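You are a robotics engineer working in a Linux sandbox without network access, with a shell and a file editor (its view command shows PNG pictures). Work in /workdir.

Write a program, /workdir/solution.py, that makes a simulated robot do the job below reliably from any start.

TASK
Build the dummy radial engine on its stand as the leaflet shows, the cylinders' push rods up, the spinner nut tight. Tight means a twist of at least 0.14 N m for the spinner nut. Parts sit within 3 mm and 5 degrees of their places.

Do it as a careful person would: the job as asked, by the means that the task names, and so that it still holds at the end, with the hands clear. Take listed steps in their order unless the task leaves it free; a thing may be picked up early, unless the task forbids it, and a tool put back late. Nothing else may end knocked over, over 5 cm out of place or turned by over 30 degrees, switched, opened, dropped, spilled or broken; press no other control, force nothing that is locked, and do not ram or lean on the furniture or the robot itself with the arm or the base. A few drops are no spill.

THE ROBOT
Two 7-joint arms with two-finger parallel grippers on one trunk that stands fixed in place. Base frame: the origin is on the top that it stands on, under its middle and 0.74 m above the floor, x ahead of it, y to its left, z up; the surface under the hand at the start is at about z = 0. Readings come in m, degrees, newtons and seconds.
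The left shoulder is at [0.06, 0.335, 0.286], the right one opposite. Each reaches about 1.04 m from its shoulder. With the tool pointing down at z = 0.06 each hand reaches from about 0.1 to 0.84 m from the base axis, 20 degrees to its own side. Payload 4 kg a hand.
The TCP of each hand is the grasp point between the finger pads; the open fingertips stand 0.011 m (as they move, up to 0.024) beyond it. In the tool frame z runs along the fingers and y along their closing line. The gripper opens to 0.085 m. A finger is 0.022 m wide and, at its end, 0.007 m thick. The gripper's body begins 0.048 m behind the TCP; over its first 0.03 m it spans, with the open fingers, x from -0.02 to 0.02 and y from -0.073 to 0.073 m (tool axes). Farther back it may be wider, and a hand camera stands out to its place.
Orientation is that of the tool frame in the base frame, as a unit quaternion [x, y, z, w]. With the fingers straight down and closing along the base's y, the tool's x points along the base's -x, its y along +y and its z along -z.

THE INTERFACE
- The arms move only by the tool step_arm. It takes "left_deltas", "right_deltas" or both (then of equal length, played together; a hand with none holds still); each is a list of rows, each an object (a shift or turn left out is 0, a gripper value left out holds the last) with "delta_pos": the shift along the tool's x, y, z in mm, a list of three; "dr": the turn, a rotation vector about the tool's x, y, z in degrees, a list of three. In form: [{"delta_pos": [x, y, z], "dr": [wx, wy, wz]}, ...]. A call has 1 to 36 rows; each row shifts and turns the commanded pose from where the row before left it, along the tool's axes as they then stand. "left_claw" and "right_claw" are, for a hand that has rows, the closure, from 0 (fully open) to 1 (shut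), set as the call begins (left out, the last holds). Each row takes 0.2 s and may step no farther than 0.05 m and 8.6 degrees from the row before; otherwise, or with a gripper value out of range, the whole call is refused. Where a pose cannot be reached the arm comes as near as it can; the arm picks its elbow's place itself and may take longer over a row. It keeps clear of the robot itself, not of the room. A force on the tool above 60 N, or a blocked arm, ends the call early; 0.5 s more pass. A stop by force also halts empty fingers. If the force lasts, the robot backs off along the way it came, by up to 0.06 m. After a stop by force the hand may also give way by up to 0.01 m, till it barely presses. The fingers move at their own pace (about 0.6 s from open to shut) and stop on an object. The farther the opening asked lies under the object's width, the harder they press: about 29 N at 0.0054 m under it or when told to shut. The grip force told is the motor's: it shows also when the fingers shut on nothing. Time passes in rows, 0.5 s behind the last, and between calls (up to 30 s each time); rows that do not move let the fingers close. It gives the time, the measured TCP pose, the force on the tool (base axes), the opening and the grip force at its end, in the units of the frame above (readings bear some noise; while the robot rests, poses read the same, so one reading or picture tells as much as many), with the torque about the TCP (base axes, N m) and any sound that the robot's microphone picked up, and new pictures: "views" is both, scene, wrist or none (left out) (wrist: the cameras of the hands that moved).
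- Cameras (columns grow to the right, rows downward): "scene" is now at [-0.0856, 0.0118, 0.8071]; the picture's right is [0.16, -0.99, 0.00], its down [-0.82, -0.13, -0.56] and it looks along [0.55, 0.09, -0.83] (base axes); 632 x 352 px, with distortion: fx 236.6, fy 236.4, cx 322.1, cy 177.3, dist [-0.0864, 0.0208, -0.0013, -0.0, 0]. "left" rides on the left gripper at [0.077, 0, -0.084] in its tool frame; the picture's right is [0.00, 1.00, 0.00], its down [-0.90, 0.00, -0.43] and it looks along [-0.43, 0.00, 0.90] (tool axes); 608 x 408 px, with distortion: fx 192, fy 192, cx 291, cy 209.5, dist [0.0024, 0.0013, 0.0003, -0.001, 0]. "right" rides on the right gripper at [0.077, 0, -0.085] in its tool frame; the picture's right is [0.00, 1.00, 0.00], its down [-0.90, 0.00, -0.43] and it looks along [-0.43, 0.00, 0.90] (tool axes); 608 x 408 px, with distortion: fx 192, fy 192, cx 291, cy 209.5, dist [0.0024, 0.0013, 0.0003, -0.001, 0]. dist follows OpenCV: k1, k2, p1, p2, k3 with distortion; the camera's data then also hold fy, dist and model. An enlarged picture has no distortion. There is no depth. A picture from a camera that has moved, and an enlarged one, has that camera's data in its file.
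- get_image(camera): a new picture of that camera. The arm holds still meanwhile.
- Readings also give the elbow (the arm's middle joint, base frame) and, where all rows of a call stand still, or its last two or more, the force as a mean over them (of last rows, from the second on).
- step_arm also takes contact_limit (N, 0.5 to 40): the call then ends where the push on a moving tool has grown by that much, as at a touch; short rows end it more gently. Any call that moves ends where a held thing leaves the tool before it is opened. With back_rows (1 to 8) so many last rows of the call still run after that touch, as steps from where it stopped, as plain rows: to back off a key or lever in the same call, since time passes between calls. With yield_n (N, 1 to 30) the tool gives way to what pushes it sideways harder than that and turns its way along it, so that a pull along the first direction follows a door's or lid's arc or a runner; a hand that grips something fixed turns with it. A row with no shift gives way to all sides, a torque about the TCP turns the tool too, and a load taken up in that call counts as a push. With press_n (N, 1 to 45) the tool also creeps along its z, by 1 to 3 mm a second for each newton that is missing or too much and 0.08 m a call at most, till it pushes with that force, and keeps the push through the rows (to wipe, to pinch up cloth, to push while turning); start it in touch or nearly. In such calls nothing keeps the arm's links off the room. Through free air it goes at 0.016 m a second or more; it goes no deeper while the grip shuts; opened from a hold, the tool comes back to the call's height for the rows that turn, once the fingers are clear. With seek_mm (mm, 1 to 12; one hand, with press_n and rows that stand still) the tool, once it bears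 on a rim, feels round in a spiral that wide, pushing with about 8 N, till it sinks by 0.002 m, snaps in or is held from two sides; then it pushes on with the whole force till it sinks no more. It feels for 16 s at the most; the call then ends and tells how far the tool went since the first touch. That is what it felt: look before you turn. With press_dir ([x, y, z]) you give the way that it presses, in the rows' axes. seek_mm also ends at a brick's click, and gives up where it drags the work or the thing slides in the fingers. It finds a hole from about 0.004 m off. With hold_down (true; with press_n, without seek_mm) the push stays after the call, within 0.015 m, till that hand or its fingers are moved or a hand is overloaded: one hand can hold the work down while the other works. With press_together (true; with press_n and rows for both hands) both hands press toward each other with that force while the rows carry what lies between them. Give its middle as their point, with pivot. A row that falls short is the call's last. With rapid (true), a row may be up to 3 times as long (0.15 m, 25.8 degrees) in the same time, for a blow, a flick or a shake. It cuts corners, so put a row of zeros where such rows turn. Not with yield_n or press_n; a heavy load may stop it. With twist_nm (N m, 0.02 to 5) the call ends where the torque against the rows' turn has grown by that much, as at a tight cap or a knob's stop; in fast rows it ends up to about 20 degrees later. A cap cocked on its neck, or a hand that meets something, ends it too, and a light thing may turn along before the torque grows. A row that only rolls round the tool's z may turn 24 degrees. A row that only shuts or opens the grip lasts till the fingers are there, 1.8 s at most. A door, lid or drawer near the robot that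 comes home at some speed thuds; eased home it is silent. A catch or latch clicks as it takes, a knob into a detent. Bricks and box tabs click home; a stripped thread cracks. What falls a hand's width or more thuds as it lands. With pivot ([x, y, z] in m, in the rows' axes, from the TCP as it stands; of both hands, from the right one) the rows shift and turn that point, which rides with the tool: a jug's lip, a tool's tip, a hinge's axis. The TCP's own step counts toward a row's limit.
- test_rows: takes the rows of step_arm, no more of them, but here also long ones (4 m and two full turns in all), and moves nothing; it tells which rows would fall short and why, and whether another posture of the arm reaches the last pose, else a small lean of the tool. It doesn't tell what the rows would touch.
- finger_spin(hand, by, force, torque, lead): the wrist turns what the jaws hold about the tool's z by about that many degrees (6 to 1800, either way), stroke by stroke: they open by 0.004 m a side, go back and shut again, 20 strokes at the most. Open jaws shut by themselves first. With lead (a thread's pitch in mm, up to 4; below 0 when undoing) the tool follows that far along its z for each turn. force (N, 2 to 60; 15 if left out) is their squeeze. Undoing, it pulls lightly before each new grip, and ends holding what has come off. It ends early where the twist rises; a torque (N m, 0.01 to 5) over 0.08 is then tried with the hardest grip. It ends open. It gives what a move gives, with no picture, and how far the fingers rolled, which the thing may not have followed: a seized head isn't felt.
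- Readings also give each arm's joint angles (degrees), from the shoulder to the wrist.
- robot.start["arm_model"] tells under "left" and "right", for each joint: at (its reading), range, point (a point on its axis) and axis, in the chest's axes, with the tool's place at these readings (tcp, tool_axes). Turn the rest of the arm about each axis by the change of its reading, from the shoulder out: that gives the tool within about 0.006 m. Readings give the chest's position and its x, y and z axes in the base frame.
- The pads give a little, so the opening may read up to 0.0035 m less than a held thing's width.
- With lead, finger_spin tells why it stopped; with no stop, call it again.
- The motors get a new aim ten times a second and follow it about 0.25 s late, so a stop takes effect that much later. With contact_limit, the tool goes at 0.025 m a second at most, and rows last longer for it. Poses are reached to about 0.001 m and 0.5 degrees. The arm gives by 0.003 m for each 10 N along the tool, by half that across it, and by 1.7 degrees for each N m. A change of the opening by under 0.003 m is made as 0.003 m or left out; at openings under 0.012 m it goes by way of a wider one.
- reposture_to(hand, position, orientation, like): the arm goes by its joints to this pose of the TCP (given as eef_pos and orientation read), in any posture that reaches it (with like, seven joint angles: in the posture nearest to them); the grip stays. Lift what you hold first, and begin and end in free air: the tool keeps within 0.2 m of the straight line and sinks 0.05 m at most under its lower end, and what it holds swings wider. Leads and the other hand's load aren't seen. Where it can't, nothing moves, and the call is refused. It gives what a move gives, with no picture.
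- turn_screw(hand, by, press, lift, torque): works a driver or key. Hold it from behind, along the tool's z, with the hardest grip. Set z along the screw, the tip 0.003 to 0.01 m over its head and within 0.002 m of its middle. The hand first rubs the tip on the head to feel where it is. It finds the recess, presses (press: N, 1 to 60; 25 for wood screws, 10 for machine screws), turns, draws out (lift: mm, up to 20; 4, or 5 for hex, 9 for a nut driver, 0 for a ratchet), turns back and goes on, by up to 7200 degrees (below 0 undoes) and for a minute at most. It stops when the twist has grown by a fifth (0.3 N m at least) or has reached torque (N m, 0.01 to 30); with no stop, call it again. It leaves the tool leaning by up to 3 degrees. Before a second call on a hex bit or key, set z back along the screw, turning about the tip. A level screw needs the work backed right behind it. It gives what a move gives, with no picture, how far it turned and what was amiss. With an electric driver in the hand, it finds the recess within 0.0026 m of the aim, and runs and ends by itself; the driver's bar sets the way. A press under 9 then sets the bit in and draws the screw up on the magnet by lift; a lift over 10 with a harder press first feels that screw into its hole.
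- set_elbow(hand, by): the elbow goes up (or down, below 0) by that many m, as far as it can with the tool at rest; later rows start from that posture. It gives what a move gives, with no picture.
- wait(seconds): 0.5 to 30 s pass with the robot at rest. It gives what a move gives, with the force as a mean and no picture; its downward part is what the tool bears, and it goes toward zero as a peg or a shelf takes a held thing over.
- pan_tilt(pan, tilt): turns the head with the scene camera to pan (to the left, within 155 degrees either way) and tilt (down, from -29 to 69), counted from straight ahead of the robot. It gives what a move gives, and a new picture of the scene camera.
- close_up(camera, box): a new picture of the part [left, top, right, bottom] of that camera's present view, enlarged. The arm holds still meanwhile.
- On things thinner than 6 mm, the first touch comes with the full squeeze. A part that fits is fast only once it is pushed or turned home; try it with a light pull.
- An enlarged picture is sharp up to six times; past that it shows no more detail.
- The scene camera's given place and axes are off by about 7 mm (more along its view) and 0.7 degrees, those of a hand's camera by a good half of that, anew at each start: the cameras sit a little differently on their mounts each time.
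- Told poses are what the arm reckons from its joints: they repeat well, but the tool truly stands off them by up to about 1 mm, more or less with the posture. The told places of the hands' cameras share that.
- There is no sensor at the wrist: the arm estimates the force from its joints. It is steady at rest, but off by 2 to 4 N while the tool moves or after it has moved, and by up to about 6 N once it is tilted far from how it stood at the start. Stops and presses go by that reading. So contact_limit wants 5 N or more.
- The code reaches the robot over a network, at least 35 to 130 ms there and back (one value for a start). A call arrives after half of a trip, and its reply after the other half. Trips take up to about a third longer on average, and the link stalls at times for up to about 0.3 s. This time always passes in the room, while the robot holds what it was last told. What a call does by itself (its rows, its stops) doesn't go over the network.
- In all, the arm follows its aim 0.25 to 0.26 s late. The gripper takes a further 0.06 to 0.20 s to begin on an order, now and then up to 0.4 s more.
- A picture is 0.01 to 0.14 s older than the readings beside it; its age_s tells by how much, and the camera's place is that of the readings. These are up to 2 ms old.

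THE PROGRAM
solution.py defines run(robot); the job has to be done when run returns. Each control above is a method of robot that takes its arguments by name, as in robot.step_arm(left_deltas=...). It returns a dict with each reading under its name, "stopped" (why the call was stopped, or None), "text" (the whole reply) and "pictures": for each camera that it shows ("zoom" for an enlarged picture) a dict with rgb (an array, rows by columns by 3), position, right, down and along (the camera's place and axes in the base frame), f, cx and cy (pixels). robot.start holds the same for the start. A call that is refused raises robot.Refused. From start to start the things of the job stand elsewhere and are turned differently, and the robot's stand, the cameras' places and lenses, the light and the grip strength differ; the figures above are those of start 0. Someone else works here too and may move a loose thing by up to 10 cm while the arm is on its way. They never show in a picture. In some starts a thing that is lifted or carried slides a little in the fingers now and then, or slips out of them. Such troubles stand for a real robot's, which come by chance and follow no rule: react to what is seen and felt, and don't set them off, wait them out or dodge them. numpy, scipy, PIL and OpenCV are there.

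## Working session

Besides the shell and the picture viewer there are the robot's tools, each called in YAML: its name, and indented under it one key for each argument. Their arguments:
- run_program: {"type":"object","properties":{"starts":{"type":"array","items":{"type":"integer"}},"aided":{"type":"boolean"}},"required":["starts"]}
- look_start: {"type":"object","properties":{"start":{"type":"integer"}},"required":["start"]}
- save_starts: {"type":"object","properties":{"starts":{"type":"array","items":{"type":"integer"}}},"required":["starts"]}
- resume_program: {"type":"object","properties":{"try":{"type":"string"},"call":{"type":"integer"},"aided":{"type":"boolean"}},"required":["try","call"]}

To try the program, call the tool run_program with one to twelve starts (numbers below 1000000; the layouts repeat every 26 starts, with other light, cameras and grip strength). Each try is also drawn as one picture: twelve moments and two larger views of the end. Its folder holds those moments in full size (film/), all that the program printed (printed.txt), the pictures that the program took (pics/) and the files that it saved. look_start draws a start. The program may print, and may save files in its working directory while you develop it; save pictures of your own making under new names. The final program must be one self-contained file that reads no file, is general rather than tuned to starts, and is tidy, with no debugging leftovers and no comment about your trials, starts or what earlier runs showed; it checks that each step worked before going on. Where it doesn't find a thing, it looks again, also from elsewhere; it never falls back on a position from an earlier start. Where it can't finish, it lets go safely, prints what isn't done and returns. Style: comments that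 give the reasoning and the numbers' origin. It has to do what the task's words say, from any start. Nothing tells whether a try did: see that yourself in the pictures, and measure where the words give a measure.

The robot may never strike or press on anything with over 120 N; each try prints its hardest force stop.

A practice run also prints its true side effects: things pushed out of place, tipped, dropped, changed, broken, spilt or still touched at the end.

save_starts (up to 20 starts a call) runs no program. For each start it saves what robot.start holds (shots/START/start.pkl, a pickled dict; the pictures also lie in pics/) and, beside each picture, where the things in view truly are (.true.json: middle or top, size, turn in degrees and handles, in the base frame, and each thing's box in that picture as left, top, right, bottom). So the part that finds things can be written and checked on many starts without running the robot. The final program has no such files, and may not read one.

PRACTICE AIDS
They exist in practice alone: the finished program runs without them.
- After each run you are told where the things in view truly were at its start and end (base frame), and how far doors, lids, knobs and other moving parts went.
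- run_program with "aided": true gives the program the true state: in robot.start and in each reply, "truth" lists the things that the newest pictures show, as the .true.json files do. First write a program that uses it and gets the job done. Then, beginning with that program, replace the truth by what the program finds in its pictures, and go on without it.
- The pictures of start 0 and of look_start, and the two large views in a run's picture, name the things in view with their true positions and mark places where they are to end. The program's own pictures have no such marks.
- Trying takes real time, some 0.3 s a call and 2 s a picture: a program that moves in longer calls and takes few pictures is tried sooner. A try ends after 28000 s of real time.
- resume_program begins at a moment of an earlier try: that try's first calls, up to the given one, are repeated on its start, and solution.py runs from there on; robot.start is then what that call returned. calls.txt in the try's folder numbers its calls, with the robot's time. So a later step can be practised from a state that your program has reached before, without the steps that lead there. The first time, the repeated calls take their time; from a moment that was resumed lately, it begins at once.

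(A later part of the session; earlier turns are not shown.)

```bash
cd /workdir && cat src/a_head.py src/g_plan.py
```

```text
"""Build the dummy radial engine on its stand.

The leaflet's order: seven cylinders into the crankcase's slots (push rods up), then the cover,
the ignition ring, the drive hub, the propeller, the washer and the spinner nut.

The head camera finds the stand, the table, the leaflet and the wall behind it. A hand camera is
calibrated on the stand, and every part is found, measured in the fingers and checked in its place
by fitting a model of its edges to close-ups. Long moves are planned in joint space, since the
robot keeps clear of itself but not of the room.

Lengths are in m and poses are 4 x 4 matrices in the base frame, unless a comment says otherwise.
"""
from contextlib import suppress
from functools import cache, cached_property, partial
from itertools import chain, islice, product

import cv2
import numpy as np
from numpy.linalg import inv, norm
from scipy.optimize import least_squares
from scipy.spatial import ConvexHull, KDTree
from scipy.spatial.transform import Rotation

MM = 1e-3
DEG = np.pi / 180
UP = np.array([0.0, 0.0, 1.0])


class Setback(Exception):
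    """A step did not work; it may be tried again."""


class Refusal(Setback):
    """The robot would not make a move; nothing has moved."""


class Slip(Setback):
    """A part has left the fingers."""

    def __init__(self, kind, place):
        super().__init__(f'the {kind.name} slipped out')
        self.kind, self.place = kind, place


class Unfinished(Exception):
    """The job cannot go on."""


# ---------------------------------------------------------------- poses

def frame(position=(0, 0, 0), rotation=np.eye(3)):
    pose = np.eye(4)
    pose[:3, :3], pose[:3, 3] = rotation, position
    return pose


def shift(x=0.0, y=0.0, z=0.0):
    return frame((x, y, z))


def about(axis, degrees):
    return frame(rotation=Rotation.from_euler(axis, degrees, degrees=True).as_matrix())


def nudge(step):
    """The pose of a shift (first three numbers) and a rotation vector (last three)."""
    return frame(step[:3], Rotation.from_rotvec(step[3:]).as_matrix())


def step_of(pose):
    """The inverse of nudge."""
    return np.r_[pose[:3, 3], Rotation.from_matrix(pose[:3, :3]).as_rotvec()]


def between(start, end, stride, degrees):
    """Even steps along the straight way from one pose to another, the last being the end."""
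    step = step_of(inv(start) @ end)
    count = int(max(norm(step[:3]) / stride, norm(step[3:]) / (degrees * DEG))) + 1
    return [start @ nudge(step * (k + 1) / count) for k in range(count)]


def apply(pose, points):
    return np.asarray(points) @ pose[:3, :3].T + pose[:3, 3]


def heading(vector):
    return np.degrees(np.arctan2(vector[1], vector[0]))


def heading_change(a, b):
    """The angle between two poses' turns, in degrees."""
    return norm(step_of(inv(a) @ b)[3:]) / DEG


def angle_between(a, b):
    return np.degrees(np.arctan2(norm(np.cross(a, b)), a @ b))


def off_segment(points, a, b):
    """Distance of points from the segment a-b; all three broadcast."""
    along = b - a
    share = ((points - a) * along).sum(-1) / np.maximum((along * along).sum(-1), 1e-12)
    return norm(points - a - np.clip(share, 0, 1)[..., None] * along, axis=-1)


FINGERS_DOWN = about('x', 180)      # the tool's z down, its x (the camera's side) along x
ON_ITS_SIDE = about('y', 90)        # lays a z axis along x


# ---------------------------------------------------------------- choosing how to hold a part

class Grasp:
    """The tool's pose on a part, with the closing line level and the fingers leaning about it.

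    For righting, the part is turned a quarter about the closing line before it is set down; the
    fingers then lean the other way. rest is the turn in which it is set down.
    """

    def __init__(self, thing, grip, lean, righting):
        point, line, self.span = grip
        kind, pose, line = thing.kind, thing.pose, thing.pose[:3, :3] @ line
        facing = about('z', heading(line) - 90)
        local = inv(pose) @ frame(apply(pose, point)) @ facing @ FINGERS_DOWN @ about('y', lean)
        rolls = [facing @ about('y', roll) @ inv(facing) @ pose for roll in ([90, -90] if righting else [0, 9, -9])]
        if righting:
            rest = max(rolls, key=lambda turned: turned[2, 2] - (turned @ local)[2, 2] / 2)
        else:                   # a nut on its side is laid on its dome; else it would tip there and roll
            rest = min(rolls, key=lambda turned: turned[2, 2]) if kind is NUT and -0.1 < pose[2, 2] < 0.1 else pose
        self.rights = rest[2, 2] > 0.95
        self.rest = kind.lying(about('z', heading(rest[:3, 0])) if self.rights else rest)
        depth, self.leans = np.inf, []
        for end in [pose] if thing.upright else [pose, self.rest]:
            # The fingertips' corners, 11 mm aside, stay 1.8 mm over the table, or less for the thin washer.
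            tool, floor = end @ local, min(1.8 * MM, kind.shape.top / 6)
            if end[2, 2] > 0.95:
                floor = max(floor, end[2, 3] + kind.floor)
            depth = min(depth, (tool[2, 3] - 11 * MM * abs(tool[2, 0]) - floor) / max(-tool[2, 2], 0.1))
            self.leans.append(np.degrees(np.arctan2(tool[2, 0], -tool[2, 2])))
        self.tool = local @ shift(z=depth - fingertip(self.span))
        covered = not thing.upright or point[2] - depth / np.cos(lean * DEG) < kind.shape.top - 2.5 * MM
        stable = any(rest[2, :3] @ other[2, :3] > 0.97 for other in kind.rests)
        useful = not righting or stable and rest[2, 2] > pose[2, 2] + 0.7
        self.possible = covered and useful and abs(line[2]) < 0.17 and np.abs(self.leans).max() < 62


@cache
def hand_at(opening):
    return hand_shape(opening)


def clearance(tool, opening, points):
    """The least distance between the hand and some points, up to 20 mm."""
    local = apply(inv(tool), points)
    local = local[(np.abs(local - [0.027, 0, -0.088]) < [0.093, 0.1, 0.132]).all(1)]      # near the hand's bounds
    return hand_at(opening).gap(local).min(initial=0.02) if len(local) else 0.02


def stays_clear(way, opening, points):
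    return all(clearance(pose, opening, points) > 0 for a, b in zip(way, way[1:]) for pose in between(a, b, 0.015, 15))


CARRY_HEIGHT = 0.19         # a part's height when it arrives over the engine: clear of the shaft
NUT_START = 150             # degrees that the nut is turned under a light push, so that its thread catches


class Plan:
    """Which arm takes which thing, how, and whether only to fetch it to a better place.

    grasp: None if the thing is dragged under the shut fingertips; opening: that of the fingers
    before they close; way: the tool's poses for picking it up or dragging it; goal: the part's
    pose at the end and the tool's way there and back.
    """

    def __init__(self, cost, arm, thing, grasp, opening, fetch, points):
        self.cost, self.arm, self.thing, self.grasp, self.opening = cost, arm, thing, grasp, opening
        self.fetch, self.points = fetch, points
        self.way = self.goal = None


class Planner:
    """The arm nearer to the stand builds. Parts that it cannot take as it needs them are first
    fetched, by either arm, to a free spot."""

    def __init__(self, bench):
        self.bench, self.room, self.arms = bench, bench.room, bench.cell.arms
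        self.builder = min(self.arms, key=lambda arm: self.room.from_stand(arm.chain.points[1]))
        self.unrest = 0             # shuffles the costs, so that what failed is not tried again and again
        self.random = np.random.default_rng(0)

    # ---- where to

    def seats(self, kind):
        """The poses that the next part of a kind may take."""
        stand = self.room.stand
        if kind is CYLINDER:
            slots = [stand @ about('z', k * 360 / 7) @ shift(32.5 * MM, 0, kind.seat) for k in range(7)]
            return [slot for slot in slots if all(norm(slot - part.pose) > 0.1 for part in self.bench.fitted)]
        # The leaflet shows the propeller square to the stand's middle line.
        turns = (90, 270) if kind is PROPELLER else range(0, 360, 30)
        return [stand @ about('z', turn) @ shift(z=kind.seat) for turn in turns]

    def way_to_seat(self, plan):
        kind, grasp = plan.thing.kind, plan.grasp
        picked = plan.thing.pose @ grasp.tool
        for seat in sorted(self.seats(kind), key=lambda seat: heading_change(picked, seat @ grasp.tool)):
            home = seat @ grasp.tool
            end = home @ about('z', NUT_START + 20) if kind is NUT else home
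            way = [shift(z=CARRY_HEIGHT - seat[2, 3]) @ home, home, end, end @ shift(z=-0.07)]
            if (clearance(shift(z=4 * MM) @ home, grasp.span + 8 * MM, plan.points) > 0
                    and len(self.builder.postures_for(way))):
                return seat, way
        return None

    def free_spots(self, thing, points):
        """Bare places in the builder's easy reach; best are those near a thing, with room all round."""
        room = self.room
        spots = np.mgrid[-0.3:0.8:0.03, -0.9:0.9:0.03, 0:1].reshape(3, -1).T
        reach, to_stand = norm((spots - self.builder.chain.points[1])[:, :2], axis=1), room.from_stand(spots)
        spots = spots[(reach > 0.33) & (reach < 0.62) & (to_stand > 0.18) & (to_stand < 0.45)
                      & (room.inside_table(spots) > 0.06) & (room.gap(spots + 0.1 * UP) > 0.11)]
        taken = np.vstack([points, *(outline for _, outline in self.bench.strangers)])
        spare = KDTree(taken[:, :2]).query(spots[:, :2])[0] - min(thing.kind.shape.radius, 0.05)
        cost = (norm(spots - thing.middle, axis=1) - 5 * np.minimum(spare, 0.05)
                - 2 * np.minimum(room.inside_table(spots), 0.2) - 4 * np.minimum(room.gap(spots + 0.1 * UP), 0.17))
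        return spots[spare > 0.025][np.argsort(cost[spare > 0.025])]

    def way_to_spot(self, plan):
        """A part that is not upright yet is laid so that it can be righted from there."""
        kind, grasp, points = plan.thing.kind, plan.grasp, plan.points
        spots, looks_ahead = self.free_spots(plan.thing, points), 0
        for some in spots[:6], spots[6::8]:
            for place, turn in product(some, (0, 45, -45, 90, -90, 135, -135, 180)):
                pose = kind.lying(about('z', turn) @ grasp.rest, place)
                tool, centres = pose @ grasp.tool, [(apply(pose, centre), radius) for centre, radius in kind.balls]
                way = [shift(z=0.1) @ tool, tool, tool @ shift(z=-0.07)]
                if (all(norm(points - centre, axis=1).min() > radius + 0.015 and self.room.inside_table(centre) > 0.03
                        for centre, radius in centres)
                        and clearance(tool, grasp.span + 12 * MM, points) > 8 * MM and len(plan.arm.postures_for(way))):
                    if grasp.rights or self.best(self.options(Thing(kind, pose, 2), points, only_righting=True)):
                        return pose, way
                    if (looks_ahead := looks_ahead + 1) > 24:
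                        return None
        return None

    # ---- where from

    def way_to_pick(self, plan):
        """In along the fingers from as near as the air is free, and out straight up.

        From under the plate's rim the part is first drawn outward, just clear of the table.
        """
        thing, grasp = plan.thing, plan.grasp
        tool, half = thing.pose @ grasp.tool, grasp.span / 2 / MM + 13
        low = np.vstack([apply(thing.pose, thing.kind.shape.cloud),
                         apply(tool, box((-11, 11), (-half, half), (fingertip(grasp.span) / MM,)))])
        innermost = low[self.room.from_stand(low).argmin()]
        outward, radius = (innermost - self.room.stand[:3, 3]) * [1, 1, 0], self.room.from_stand(innermost)
        under = PLATE_RADIUS + 8 * MM - radius
        out = [tool]
        if under > 0 and innermost[2] < PLATE_HEIGHT:
            out += [shift(z=3 * MM) @ tool, frame(3 * MM * UP + 1.3 * under * outward / radius) @ tool]
        for height in 0.08, 0.14:
            way = [tool @ shift(z=-height), *out, shift(z=height) @ out[-1]]
            if (len(plan.arm.postures_for(way)) and stays_clear(way[:2], plan.opening, plan.points)
                    and stays_clear(way[1:], grasp.span, plan.points)):
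                return way
        return None

    def options(self, thing, points, only_righting=False):
        """Plans, still without their ways, for all grasps that keep the hand off the neighbours."""
        kind, near = thing.kind, points[norm(points - thing.middle, axis=1) < 0.3]
        rightings = [False] if thing.upright else [True] if only_righting else [True, False]
        for (rank, grip), lean, righting in product(enumerate(kind.grips + kind.spare_grips),
                                                    (0, 15, -15, 30, -30, 45, -45, 60), rightings):
            grasp = Grasp(thing, grip, lean, righting)
            if not grasp.possible:
                continue
            tool = thing.pose @ grasp.tool
            room, play = max((min(clearance(tool, grasp.span + play, near), 6 * MM) + play / 4, play)
                             for play in (16 * MM, 8 * MM))
            if room < play / 4 + 1 * MM:
                continue
            # Costs are in degrees of lean. Upright fingers are best and a low camera is worst;
            # then come room for the fingers, the kind's first grip, and a hand that is there already.
            cost = max(max(lean, -1.5 * lean) for lean in grasp.leans) + 6 * (10 - room / MM)
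            cost += (norm(grip[0] - kind.grips[0][0]) + abs(grip[2] - kind.grips[0][2])) / MM / 2
            cost += 30 * max(0.0, 1.8 - thing.merit) + 120 * (not thing.upright and not righting)
            direct = kind is self.bench.due and thing.upright and rank < len(kind.grips) and not (kind is NUT and lean)
            for arm in self.arms:
                there = any(arm.is_near(tool @ shift(z=-height)) for height in (0.08, 0.14))
                extra = 25 * (arm is not self.builder) + heading_change(arm.pose, tool) / 30
                extra += -12 - self.unrest if there else self.unrest * self.random.random()
                for fetch in (True, False) if direct and arm is self.builder else (True,):
                    yield Plan(cost + extra + 60 * fetch, arm, thing, grasp, grasp.span + play, fetch, points)

    def best(self, plans):
        """The cheapest of some plans that the arms can carry out; None if there is none."""
        for plan in sorted(plans, key=lambda plan: plan.cost):
            plan.way = self.way_to_pick(plan)
            plan.goal = plan.way and (self.way_to_spot(plan) if plan.fetch else self.way_to_seat(plan))
            if plan.goal:
                return plan
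        return None

    def drag(self, thing):
        """A plan to draw a flat part into the open, where the fingers have room to take it.

        This is the only way for a propeller whose hub is hemmed in: its twisted blades roll over in a grip.
        """
        kind, points = thing.kind, self.bench.obstacles(but=thing)
        if kind not in (PROPELLER, HUB) or not thing.upright:
            return None
        others, body = KDTree(points), apply(thing.pose, kind.shape.cloud)
        outward = heading(thing.middle - self.room.stand[:3, 3])
        for distance, aside in product((0.04, 0.055, 0.07, 0.09, 0.12), (0, 25, -25, 50, -50, 75, -75, 110, -110, 180)):
            step = distance * about('z', outward + aside)[:3, 0]
            moved = Thing(kind, frame(step) @ thing.pose, 2)
            swept = others.query(body + np.linspace(0, step, 12)[:, None])[0].min(1)
            if (self.room.from_stand(moved.middle) < 0.16 or self.room.inside_table(moved.middle) < 0.04
                    or swept.min() < min(swept[0], 6 * MM) or not self.best(self.options(moved, points))):
                continue
            for off, turn, arm in product((0, 4 * MM, 8 * MM), (0, 30, -30, 60, -60, 90, -90, 180), self.arms):
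                touch = thing.pose @ shift(z=kind.shape.top + fingertip(0))
                touch = frame(touch[:3, 3]) @ about('z', outward + turn) @ shift(x=off) @ FINGERS_DOWN
                way = [shift(z=0.08) @ touch, touch, frame(step) @ touch, frame(step + 0.08 * UP) @ touch]
                if (clearance(touch, 0, points) > 2 * MM and stays_clear(way, 0, points)
                        and len(arm.postures_for(way))):
                    plan = Plan(0, arm, thing, None, 0, True, points)
                    plan.way, plan.goal = way, (moved.pose, way)
                    return plan
        return None

    def plan(self, things):
        return (self.best(plan for thing in things for plan in self.options(thing, self.bench.obstacles(but=thing)))
                or next(filter(None, map(self.drag, things)), None))

    def clear_rim(self):
        """A plan for a part that hugs the plate, where the growing engine would shut it in."""
        if self.bench.due is not CYLINDER or self.unrest > 20:
            return None
        return self.plan([thing for thing in self.bench.things if thing.sure and self.room.from_stand(thing.middle) < 0.135])

    def make_room(self):
        """A plan to take a neighbour away from a due part that no hand can get at."""
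        due = [apply(thing.pose, thing.kind.shape.middle) for thing in self.bench.loose(self.bench.due)]
        others = [thing for thing in self.bench.things if thing.sure and thing.kind is not self.bench.due]
        return self.plan([thing for thing in others if due
                          and thing.kind.shape.gap(apply(inv(thing.pose), due)).min() < 0.06])
```

```bash
cd /workdir && cat src/h_job.py dev_common.py
```

```text
# ---------------------------------------------------------------- the job

NUT_TORQUE = 0.25           # N m: the 0.14 asked for, and the 0.1 by which the wrist's reading may err
NUT_PITCH = 1.25            # mm, an M8 thread


class Job:
    def __init__(self, cell):
        self.cell, self.room, self.bench = cell, cell.room, Bench(cell)
        self.planner = Planner(self.bench)
        self.builder = self.planner.builder
        self.calibrated = []
        self.upset = False          # whether a step was broken off, so that the hands may be anywhere

    def prepare(self):
        """Take stock before building, while the table round the stand is open to view."""
        self.call_up(self.builder)
        for _ in islice(self.looks(), 3):
            if self.bench.complete():
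                break

    def call_up(self, arm):
        """Send the other arm out of the way; calibrate this one's camera before its first work."""
        for other in self.cell.arms:
            if other is not arm:
                other.park()
        if arm in self.calibrated:
            return
        engine = self.bench.engine_shape()
        if arm is self.builder:
            stand = arm.calibrate(engine, self.room.stand)
            # The stand's middle line runs through the slot that points at the wall.
            self.room.stand = min((stand @ about('z', k * 360 / 7) for k in range(7)),
                                  key=lambda pose: heading_change(pose, self.room.table @ about('z', 90)))
        else:
            with suppress(Setback):         # fetching gets by with the camera's told place
                arm.calibrate(engine, self.room.stand)
        self.calibrated.append(arm)

    # ---- finding

    def look_at(self, place, distance, again=None):
        """Survey a place from as nearly above as an arm can get."""
        for arm in sorted(self.cell.arms, key=lambda arm: arm is not self.builder):
            turns = sorted(range(0, 360, 30), key=lambda turn: -about('z', turn)[:3, 0] @ arm.pose[:3, 0])
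            poses = (arm.pose_to_see(place * [1, 1, 0], distance * farther, turn, lean)
                     for farther, lean in ((1, 25), (1, 5), (1.05, 45), (1.15, -15)) for turn in turns)
            pose = next((pose for pose in poses if len(arm.postures_for([pose]))), None)
            if pose is not None:
                self.call_up(arm)
                arm.travel([pose])
                if not self.bench.things and not self.bench.fitted:
                    self.bench.refine_leaflet(arm.look())
                return self.bench.survey(arm, place, 1.3 * distance, again)

    def look_with_head(self):
        for arm in self.cell.arms:
            arm.park()
        self.cell.head.align(self.bench.engine_shape(), self.room.stand)
        self.bench.survey(self.cell.head, self.room.stand[:3, 3], 0.62)

    def look_at_strangers(self):
        """What could not be told from afar may be a part that lies in shadow or askew."""
        places = [place for place, outline in self.bench.strangers if self.room.from_stand(place) < 0.5
                  and np.ptp(outline, axis=0).max() < 2.6 * self.bench.due.shape.radius + 0.02]
        for place in sorted(places, key=self.room.from_stand)[:4]:
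            if not self.bench.complete():
                self.look_at(place, 0.24)

    def look_closer(self):
        """Make sure of the doubtful things, for as long as a part is missing."""
        for thing in [thing for thing in self.bench.things if not thing.sure]:
            if thing in self.bench.things and not self.bench.complete():
                with suppress(Setback):
                    self.look_at(thing.middle, 0.24, thing)

    def looks(self):
        """Look for parts from one place after another, yielding after each."""
        stand = self.room.stand[:3, 3]
        looks = [partial(self.look_at, stand, 0.48), self.look_with_head, self.look_at_strangers]
        for aside in (0.3, -0.1), (-0.3, -0.1), (0, -0.2), (0.4, 0.25), (-0.4, 0.25):
            looks += [partial(self.look_at, stand + self.room.table[:3, :2] @ aside, 0.45)]
        for look in looks + [self.look_at_strangers]:
            with suppress(Setback):
                look()
            self.look_closer()
            yield

    def choose(self):
        self.look_closer()
        for _ in chain([None], self.looks()):
            if plan := self.planner.clear_rim() or self.planner.plan(self.bench.loose(self.bench.due)):
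                return plan
            if plan := self.planner.make_room():
                return plan
        raise Unfinished(f'no {self.bench.due.name} can be found and reached')

    # ---- picking up and setting down

    def approach(self):
        """Bring a hand over a part, and look again from there, till plan and sight agree."""
        plan = self.choose()
        for _ in range(4):
            arm, thing = plan.arm, plan.thing
            log_plan(plan)  # DEV
            self.call_up(arm)
            arm.travel(plan.way)
            arm.set_fingers(plan.opening)
            self.bench.survey(arm, thing.middle, 0.14, again=thing)
            plan = self.planner.plan([new for new in self.bench.loose(thing.kind) if norm(new.middle - thing.middle) < 0.03])
            if plan and plan.arm is arm and arm.is_near(plan.way[0]) and arm.can_glide(plan.way):
                if abs(arm.opening - plan.opening) > 3 * MM:
                    arm.set_fingers(plan.opening)
                return plan
            plan = plan or self.choose()
        raise Setback(f'the {thing.kind.name} cannot be made out from close by')

    def drag(self, plan):
        """Press on the part with about 8 N (the arm gives 3 mm for 10 N) and draw it along."""
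        arm, (_, touch, end, above) = plan.arm, plan.way
        plan.thing.sure = False
        arm.glide(shift(z=0.02) @ touch)
        arm.glide(shift(z=-2.5 * MM) @ touch, contact_limit=10)
        st(arm, 'press')  # DEV
        if arm.pose[2, 3] > touch[2, 3] + 3 * MM:
            raise Setback(f'the fingers met something over the {plan.thing.kind.name}')
        arm.glide(shift(z=arm.aim[2, 3] - end[2, 3]) @ end, stride=0.004)
        st(arm, 'dragged')  # DEV
        arm.glide(above)
        plan.thing.pose = plan.goal[0]
        self.bench.survey(arm, plan.thing.middle, 0.14, again=plan.thing)

    def pick_up(self, plan):
        arm, thing, grasp, (_, tool, *way_out) = plan.arm, plan.thing, plan.grasp, plan.way
        thing.sure = False          # if the fingers miss it, it has to be looked at anew
        arm.glide(tool @ shift(z=-0.045))
        if not arm.glide(tool, contact_limit=7) and norm((arm.aim - tool)[:3, 3]) > 2 * MM:
            raise Setback(f'the fingers met something beside the {thing.kind.name}')
        arm.set_fingers(0)
        st(arm, 'shut')  # DEV
        # The pads give by up to 3.5 mm; a part that is taken aslant may turn in them and get narrower still.
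        if not -(10 if plan.fetch else 4) * MM < arm.opening - grasp.span < 4 * MM:
            raise Setback(f'the fingers missed the {thing.kind.name}')
        self.bench.things.remove(thing)
        arm.load, arm.held, arm.plan = thing.kind, inv(grasp.tool), plan
        for pose in way_out:
            arm.glide(pose)

    def measure_load(self, arm):
        """Find the part's pose in the fingers, and tell whether that worked.

        They centre it, but it may have been taken off its middle or have slid down. One picture
        hardly tells the two apart, so the smaller and the downward shifts are preferred. A true
        fit has a merit over 1.1, a wrong one about 0.6.
        """
        kind, shape = arm.load, arm.load.shape
        view = arm.look(apply(arm.aim @ arm.held, shape.middle), 0.15 if kind is CYLINDER else 0.11)
        expected, axes = view.tool @ arm.held, about('z', heading(view.tool[:3, 1]) - 90)
        leeway = (0.7, 0.3, 0.5, 0.2, 1 if kind in (CYLINDER, PROPELLER) else 0.3,
                  {CYLINDER: 0.5, PROPELLER: 2}.get(kind, 0))
        fits = []
        for step in [(x, 0, 0) for x in np.arange(-12, 12.1, 1.5)] + [(0, 0, -z) for z in np.arange(1.5, 10, 1.5)]:
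            pose, share = view.refine(shape, frame(apply(axes, step) * MM) @ expected, leeway, axes, (8, 5, 3, 3))
            doubt = np.abs(apply(inv(axes), (pose - expected)[:3, 3])) / MM @ (0.025, 0, 0.015)
            fits += [(merit + share - doubt, pose) for merit, _ in view.search(shape, [pose], 0)]
        merit, pose = max(fits, key=lambda fit: fit[0], default=(0, expected))
        log_held(arm, view, expected, pose, merit)  # DEV
        if merit > 0.85:
            arm.held = inv(view.tool) @ pose
        return merit > 0.85

    def let_go(self, arm, play=8 * MM):
        arm.load = None
        arm.set_fingers(arm.opening + play)
        arm.glide(arm.aim @ shift(z=-0.07))

    def set_down(self, plan):
        arm, kind, (pose, way) = plan.arm, plan.thing.kind, plan.goal
        arm.travel(way)
        arm.glide(shift(z=0.035) @ way[1])
        known = self.measure_load(arm)
        if arm.glide(shift(z=0.006) @ pose @ inv(arm.held), contact_limit=8):
            arm.glide(shift(z=-2 * MM) @ pose @ inv(arm.held), contact_limit=5)
        st(arm, 'set down')  # DEV
        if known and self.height_over(arm, pose) > 0.012:
            raise Setback(f'something lies where the {kind.name} was to be put down')
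        self.bench.things.append(Thing(kind, pose, 2, sure=known and plan.grasp.rights))     # on its side it may roll
        self.let_go(arm, 12 * MM)

    # ---- fitting

    @staticmethod
    def height_over(arm, seat):
        return (arm.pose @ arm.held - seat)[2, 3]

    def feel_for_wall(self, arm, seat, out):
        """Correct a cylinder's place in the fingers by two touches: its inner flange on the wall's
        top, and then its outer flange, which reaches 3 mm lower, against the wall's face."""
        on_top = WALL_TOP + 9.7 * MM - CYLINDER.seat
        arm.glide(seat @ shift(out, 0, on_top + 8 * MM) @ inv(arm.held))
        if not arm.glide(seat @ shift(out, 0, on_top - 6 * MM) @ inv(arm.held), stride=1.5 * MM, contact_limit=5):
            arm.held = inv(arm.pose) @ shift(z=on_top - self.height_over(arm, seat)) @ arm.pose @ arm.held
        st(arm, 'feel top')  # DEV
        arm.glide(seat @ shift(out, 0, on_top + 1.2 * MM) @ inv(arm.held))
        if not arm.glide(seat @ shift(-8 * MM, 0, on_top + 1.2 * MM) @ inv(arm.held), stride=1.5 * MM, contact_limit=5):
            miss = -0.6 * MM - (inv(seat) @ arm.pose @ arm.held)[0, 3]
            log('feel', miss / MM)  # DEV
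            arm.held = inv(arm.pose) @ frame(miss * seat[:3, 0]) @ arm.pose @ arm.held
        st(arm, 'feel face')  # DEV

    def slide_into_slot(self, arm, seat, attempt):
        """The flanges leave 0.6 mm on each side of the wall, so they go in one after the other.

        The larger, outer one passes the wall's top with room to spare and is then drawn against
        the wall, which puts the inner one clear of it. Later attempts go by feel.
        """
        if attempt:
            self.feel_for_wall(arm, seat, (4.5 * MM, 1.5 * MM)[attempt - 1])
        for out, up in np.array([(2, 26), (2, 22), (-0.8, 22), (-0.8, 17), (0, 3), (0, -2)][2 * bool(attempt):]) * MM:
            arm.glide(seat @ shift(out, 0, up) @ inv(arm.held), contact_limit=8)
            if self.height_over(arm, seat) > max(up, 2 * MM) + 2 * MM:
                return False
        return True

    def lower_onto_shaft(self, arm, seat):
        """The shaft's tip guides a hole that is within 1 mm. Where the part catches, on the tip or
        on the shoulder under the thread, the hand feels for the way."""
        kind = arm.load
        on_tip = SHAFT_TOP - kind.seat
        # The height to aim at and the one that counts as home. The fingertips reach below the thin washer,
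        # so it is let go a little above its seat. The nut comes to rest on the thread, 5 mm under the tip.
        end, home = {WASHER: (5 * MM, 10 * MM), NUT: (on_tip - 8 * MM, on_tip - 2.5 * MM)}.get(kind, (-2 * MM, 3 * MM))
        entry = (COVER.shape.top + COVER.seat - RING.seat) if kind is RING else on_tip      # the ring meets the cover's boss
        arm.glide(shift(z=on_tip + 4 * MM) @ seat @ inv(arm.held))
        for _ in range(4):
            arm.glide(shift(z=end - self.height_over(arm, seat)) @ arm.aim, contact_limit=6 if kind is NUT else 8)
            if self.height_over(arm, seat) < home:
                return True
            log('caught', round(self.height_over(arm, seat) / MM, 1))  # DEV
            arm.press_down([{'delta_pos': [0, 0, 0]}] * 3, 9, seek_mm=4)
            if self.height_over(arm, seat) > entry - 2.5 * MM:
                break
        return False

    def screw_down(self, arm, seat):
        """Start the nut under a light push, run it down, and prove it tight with a second try."""
        for _ in range(NUT_START // 50):
            arm.press_down([{'dr': [0, 0, 10]}] * 5, 5)
        arm.load, firm = None, 0
        for _ in range(8):
            arm.command('finger_spin', None, hand=arm.side, by=1080, force=15, torque=NUT_TORQUE, lead=NUT_PITCH)
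            reply = self.cell.reading
            log('spin', round(self.height_over(arm, seat) / MM, 1), reply['stopped'], reply.get('fingers rolled'))  # DEV
            if reply['stopped'] and 'twist' not in reply['stopped']:
                break
            firm = firm + 1 if reply['stopped'] else 0
            if firm >= 2 and abs(reply['fingers rolled']) < 15:
                return True
        return False

    def is_seated(self, arm, part):
        shape = part.kind.shape
        view = arm.look(part.middle, 0.15)
        view.screens += self.bench.engine()
        pose, share = view.refine(shape, part.pose, (1, 1, 1, 1, 1, 2))
        log_fitted(view, part, pose, share)  # DEV
        return share > 0.45 and norm((pose - part.pose)[:3, 3]) < 2.5 * MM and heading_change(pose, part.pose) < 4

    def fit(self, plan):
        arm, kind, (seat, way) = plan.arm, plan.thing.kind, plan.goal
        arm.travel(way)
        entry = 28 * MM if kind is CYLINDER else SHAFT_TOP - kind.seat + 8 * MM
        for attempt in range(3):
            arm.glide(shift(z=entry) @ seat @ inv(arm.held))
            if not self.measure_load(arm):
                raise Setback(f'the {kind.name} sits askew in the fingers')
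            went_in = self.slide_into_slot(arm, seat, attempt) if kind is CYLINDER else self.lower_onto_shaft(arm, seat)
            log('depth', fmt(inv(seat) @ arm.pose @ arm.held), arm.force, went_in)  # DEV
            if went_in:
                break
            arm.rise(entry - self.height_over(arm, seat))
        else:
            raise Setback(f'the {kind.name} does not go on')
        tight = kind is not NUT or self.screw_down(arm, seat)
        self.let_go(arm)
        part = Thing(kind, seat)
        seated = self.is_seated(arm, part)
        arm.rise(max(0.03, CARRY_HEIGHT + 0.01 - arm.aim[2, 3]))
        if not (seated or self.is_seated(arm, part)) or not tight:
            raise Unfinished(f'the {kind.name} is not home')
        self.bench.fitted.append(part)
        if kind is PROPELLER:
            self.room.posts.append((0.118, 0.125))

    # ---- the whole

    def recover(self):
        """After a setback: get the hands up, and put down what they still hold."""
        self.cell.call('wait', seconds=2)       # what fell comes to rest
        for arm in self.cell.arms:
            arm.aim = arm.pose
            if arm.load is None and arm.aim[2, 3] < 0.2 and arm.squeezes:
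                arm.set_fingers(max(arm.opening + 8 * MM, 0.03))
            if arm.aim[2, 3] < 0.2:
                arm.rise(min(0.1, 0.2 - arm.aim[2, 3]))
            if arm.load:
                plan = arm.plan
                plan.points = self.bench.obstacles()
                plan.goal = self.planner.way_to_spot(plan)
                if plan.goal is None:
                    raise Setback(f'there is no place to put the {arm.load.name} down')
                self.set_down(plan)
        self.upset = False

    def advance(self):
        """Move parts till one more sits on the engine."""
        self.planner.unrest = 0
        for _ in range(16):
            snapshot(self)  # DEV
            try:
                if self.upset:
                    self.recover()
                plan = self.approach()
                if plan.grasp is None:
                    self.drag(plan)
                    continue
                self.pick_up(plan)
                if not plan.fetch:
                    return self.fit(plan)
                self.set_down(plan)
            except Setback as setback:
                print(f'Setback: {setback}.')
                if isinstance(setback, Slip):
                    self.bench.things.append(Thing(setback.kind, setback.kind.lying(UPRIGHT, setback.place), sure=False))
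                self.upset = True
                self.planner.unrest += 10
        raise Unfinished(f'the {self.bench.due.name} could not be fitted')

    def build(self):
        self.prepare()
        for _ in STEPS:
            self.advance()

    def withdraw(self):
        """Leave the hands empty and clear. What cannot be put on a free spot goes back where it was taken."""
        with suppress(Setback):
            self.recover()
        for arm in self.cell.arms:
            with suppress(Setback):
                if arm.load:
                    plan = arm.plan
                    plan.goal = plan.thing.pose, [plan.way[-1], plan.way[1], plan.way[0]]
                    self.set_down(plan)
                arm.park()


def run(robot):
    cell = Cell(robot)
    try:
        cell.room = survey_room(cell)
    except Setback as setback:
        print(f'Nothing is done: {setback}.')
        return
    job = Job(cell)
    try:
        job.build()
        print('The engine is built and its nut is tight.')
    except (Setback, Unfinished) as trouble:
        left = ', '.join(kind.name for kind in STEPS[len(job.bench.fitted):])
        print(f'Not finished: {trouble}. Still to be fitted: {left}.')
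    job.withdraw()

# ---- DEV
import pickle, json
np.set_printoptions(suppress=True, linewidth=160)
COUNT = [0]
def show(view, items, tag, scale=2):
    im = cv2.resize(view.rgb[..., ::-1], None, fx=scale, fy=scale, interpolation=cv2.INTER_CUBIC)
    for k, (shape, pose) in enumerate(items):
        _, px, _ = view.expected_edges(shape, pose)
        for u, v in (px + 0.5) * scale - 0.5:
            cv2.circle(im, (int(round(u * 16)), int(round(v * 16))), 14, [(0, 255, 255), (255, 0, 255), (255, 255, 0)][k % 3], -1, cv2.LINE_AA, 4)
    COUNT[0] += 1
    cv2.imwrite(f'v{COUNT[0]:03d}_{tag}.jpg', im)
def fmt(p):
    s = step_of(p); return f'[{(s[:3]/MM).round(2)} {(s[3:]/DEG).round(2)}]'
def st(arm, tag=''):
    r = arm.cell.reading
    log(f'{tag} z={arm.pose[2,3]/MM:.1f} off={fmt(inv(arm.aim)@arm.pose)} F={arm.force} w={arm.opening/MM:.1f} stop={r["stopped"]}')
def room1():
    return Room(shift(.4506, .2067, .043) @ about('z', -90), shift(.474, -.072, 0) @ about('z', 7) @ shift(y=.0965),
                about('z', 180), [(-1.2, -0.44), (0.3, 0.45)])
def log(*a): print(f'{NOW[0]:.0f}', *a, file=open('log.txt', 'a'))
NOW = [0]; TRUTH = []
MOUNT0 = frame((.077, 0, -.085), Rotation.from_matrix(np.array([[0, 1, 0], [-.9026, 0, -.4305], [-.4305, 0, .9026]]).T).as_matrix())
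def log_bias(arm, view):
    T = view.tool
    open('bias.txt', 'a').write(f'{arm.side} {arm.aim[:3,3].round(3)} cam-aim {((T-arm.aim)[:3,3]/MM).round(2)} read-aim {((arm.pose-arm.aim)[:3,3]/MM).round(2)} rot {(step_of(inv(arm.aim)@T)[3:]/DEG).round(2)}\n')
NAMES = dict(zip(('finned cylinder', 'crankcase cover', 'ignition ring', 'drive hub', 'wooden propeller', 'propeller washer', 'spinner nut'), list(dict.fromkeys(STEPS))))
def true_things(k):
    import glob
    T = {}
    for f in glob.glob(f'/workdir/shots/{k % 26}/pics/*.true.json'):
        for t in json.load(open(f))['things']: T[(t['name'], tuple(t['centre']))] = t
    out = []
    for t in T.values():
        kind = NAMES.get(t['name'])
        if kind:
            p = about('z', t['yaw']) @ kind.rests[0]
            out.append(Thing(kind, frame(np.r_[t['centre'][:2] - apply(p, kind.shape.middle)[:2], 0]) @ p))
    return out, [t for t in T.values() if t['name'] == 'leaflet'][0]

def keep(tag, name, view, pose, **more):
    COUNT[0] += 1
    pickle.dump(dict(tag=tag, name=name, png=cv2.imencode('.png', view.rgb)[1], f=view.f, centre=view.centre, pose=view.pose, tool=getattr(view, 'tool', None),
                     screens=[(s.solids, p) for s, p in view.screens], guess=pose, **more), open(f'k{COUNT[0]:03d}_{tag}.pkl', 'wb'))
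def kept(path):
    d = pickle.load(open(path, 'rb')); P = d['pose']
    v = View(dict(rgb=cv2.imdecode(d['png'], 1), f=d['f'], cx=d['centre'][0], cy=d['centre'][1], position=P[:3, 3], right=P[:3, 0], down=P[:3, 1], along=P[:3, 2]))
    v.tool, v.screens = d['tool'], [(Shape(s), p) for s, p in d['screens']]
    d['kind'] = {k.name: k for k in STEPS}.get(d['name'])
    return v, d
def resumed(robot, k):
    now = robot.start
    class Fake: start = {**pickle.load(open(f'/workdir/shots/{k}/start.pkl', 'rb')), **{a: b for a, b in now.items() if a != 'pictures'}}
    cell = Cell(Fake); cell.robot = robot
    return cell
def extra(r):
    return {k: v for k, v in r.items() if not k.startswith(('left_', 'right_', 'chest', 'head', 'text', 'pictures'))}
def six(a): return nudge(np.array(a) * np.repeat([MM, DEG], 3))
RIVALS = []

SHARES = []
def log_share(s): SHARES.append(float(round(s, 2)))
def log_bias(arm, view): pass
def truth_near(kind, p):
    c = [t for t in TRUTH if kind is None or NAMES.get(t['name']) is kind]
    if not c: return ''
    t = min(c, key=lambda t: norm(np.array(t['centre']) - p))
    return f"truth {t['name'][:8]} d={((p - t['centre']) / MM).round(1)} yaw {t['yaw']} tilt {t['tilt']}"
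def log_survey(bench, view, open_table, queue):
    im = view.rgb[..., ::-1].copy(); im[~open_table] //= 2
    for t in bench.things:
        for u in view.expected_edges(t.kind.shape, t.pose)[1][::3]: cv2.circle(im, tuple(np.clip(u, -999, 999).round().astype(int)), 0, (255, 255, 0), -1)
    for p, s in queue: cv2.circle(im, tuple(view.project(p).round().astype(int)), int(s * view.scale(p) / 2) + 3, (0, 255, 255), 1)
    COUNT[0] += 1; cv2.imwrite(f'v{COUNT[0]:03d}_survey.jpg', im); log('survey', COUNT[0], len(queue))
def log_found(view, blob, thing, hint=None):
    keep('found', thing.kind.name if thing else None, view, thing.pose if thing else None, blob=cv2.imencode('.png', blob.astype(np.uint8))[1], truth=list(TRUTH), hint=hint and (hint.kind.name, hint.pose, hint.sure))
    at = thing.middle if thing else view.on_level(np.argwhere(blob).mean(0)[::-1], .012)
    log('found', COUNT[0], thing and f'{thing.kind.name} yaw {heading(thing.pose[:3, 0]):.0f} up {thing.pose[2,2]:.2f} m {thing.merit:.2f}', at.round(3), RIVALS, truth_near(None, at))
def log_plan(p): log('PLAN', p.thing.kind.name, p.arm.side, p.thing.middle.round(3), *(('span', round(p.grasp.span/MM), 'leans', np.round(p.grasp.leans), 'open', round(p.opening/MM), 'cost', round(p.cost), 'fetch' * p.fetch, 'drawn' * (len(p.way) > 3)) if p.grasp else ('DRAG', (p.way[2] - p.way[1])[:2, 3].round(3))))
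def log_held(arm, view, expected, pose, merit):
    keep('held', arm.load.name, view, expected, truth=list(TRUTH), fit=pose)
    log('held', COUNT[0], arm.load.name, round(merit, 2), fmt(inv(view.tool @ frame(arm.held[:3, 3])) @ pose @ frame(rotation=arm.held[:3, :3].T)), f'w={arm.opening/MM:.1f}', truth_near(arm.load, apply(pose, arm.load.shape.middle)))
def log_fitted(view, part, pose, share):
    show(view, [(part.kind.shape, pose)], 'fitted', 1)
    log('FITTED', COUNT[0], part.kind.name, round(share, 2), fmt(inv(part.pose) @ pose), truth_near(part.kind, part.middle))
_call = Cell.call
def call(self, tool, **a):
    r = _call(self, tool, **a); NOW[0] = r.get('t', NOW[0])
    if NOW[0] > 1350: raise RuntimeError('dev cutoff')
    if r.get('truth') and r.get('pictures'): TRUTH[:] = r['truth']['things'] if isinstance(r['truth'], dict) else r['truth']
    if r.get('stopped') and 'contact_limit' not in a or 'sound' in r and r['sound']: log('!', tool, r.get('stopped'), r.get('sound'), [(a.aim[:3, 3].round(3), a.pose[:3, 3].round(3), round(a.opening, 3), a.load.name) for a in self.arms if a.load])
    return r
Cell.call = call
_print = print
def print(*a, **k):
    if 'file' not in k and 'NOW' in globals() and NOW[0]: log('PRINT', *a)
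    _print(*a, **k)
# ---- snapshots
import sys, io
CALLS = [0]
_consts = lambda: {**{'K' + k.name: k for k in STEPS}, **{'S' + k.name: k.shape for k in STEPS}, 'PEG': PEG, 'STAND': STAND}
class _P(pickle.Pickler):
    def persistent_id(self, o):
        if o is ROBOT[0]: return 'robot'
        if isinstance(o, (Kind, Shape)): return next((n for n, v in _consts().items() if v is o), None)
        if isinstance(o, (Job, Cell, Arm, Head, Bench, Planner, Room, Thing, Plan, Grasp, Chain)): return None
    def reducer_override(self, o):
        if isinstance(o, type) and o.__name__ in ('Job', 'Cell', 'Arm', 'Head', 'Bench', 'Planner', 'Room', 'Thing', 'Plan', 'Grasp', 'Chain', 'Shape'):
            return eval, ('__import__("builtins")._CLS["%s"]' % o.__name__,)
        return NotImplemented
class _U(pickle.Unpickler):
    def persistent_load(self, n): return ROBOT[0] if n == 'robot' else _consts()[n]
ROBOT = [object()]
def snapshot(job):
    ROBOT[0] = job.cell.robot
    try:
        with open(f's{CALLS[0]:03d}.pkl', 'wb') as f: _P(f).dump(job)
    except Exception as e: log('snapshot failed', repr(e))
def restore(path, robot=None):
    import builtins
    builtins._CLS = globals()
    class Dead: Refused = ValueError
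    ROBOT[0] = robot or Dead
    job = _U(open(path, 'rb')).load()
    NOW[0] = job.cell.reading['t']
    if robot: job.cell.reading.update({a: b for a, b in robot.start.items() if a != 'arm_model'})
    return job
_call2 = Cell.call
def call2(self, tool, **a):
    try: r = _call2(self, tool, **a)
    except Setback:
        if tool == 'reposture_to': log('REFUSED', a['hand'], self.reading[a['hand'] + '_joint angles'], np.round(a['like'], 1).tolist(), 'other', self.reading[{'left': 'right', 'right': 'left'}[a['hand']] + '_joint angles'])
        raise
    CALLS[0] += 1
    return r
Cell.call = call2
```

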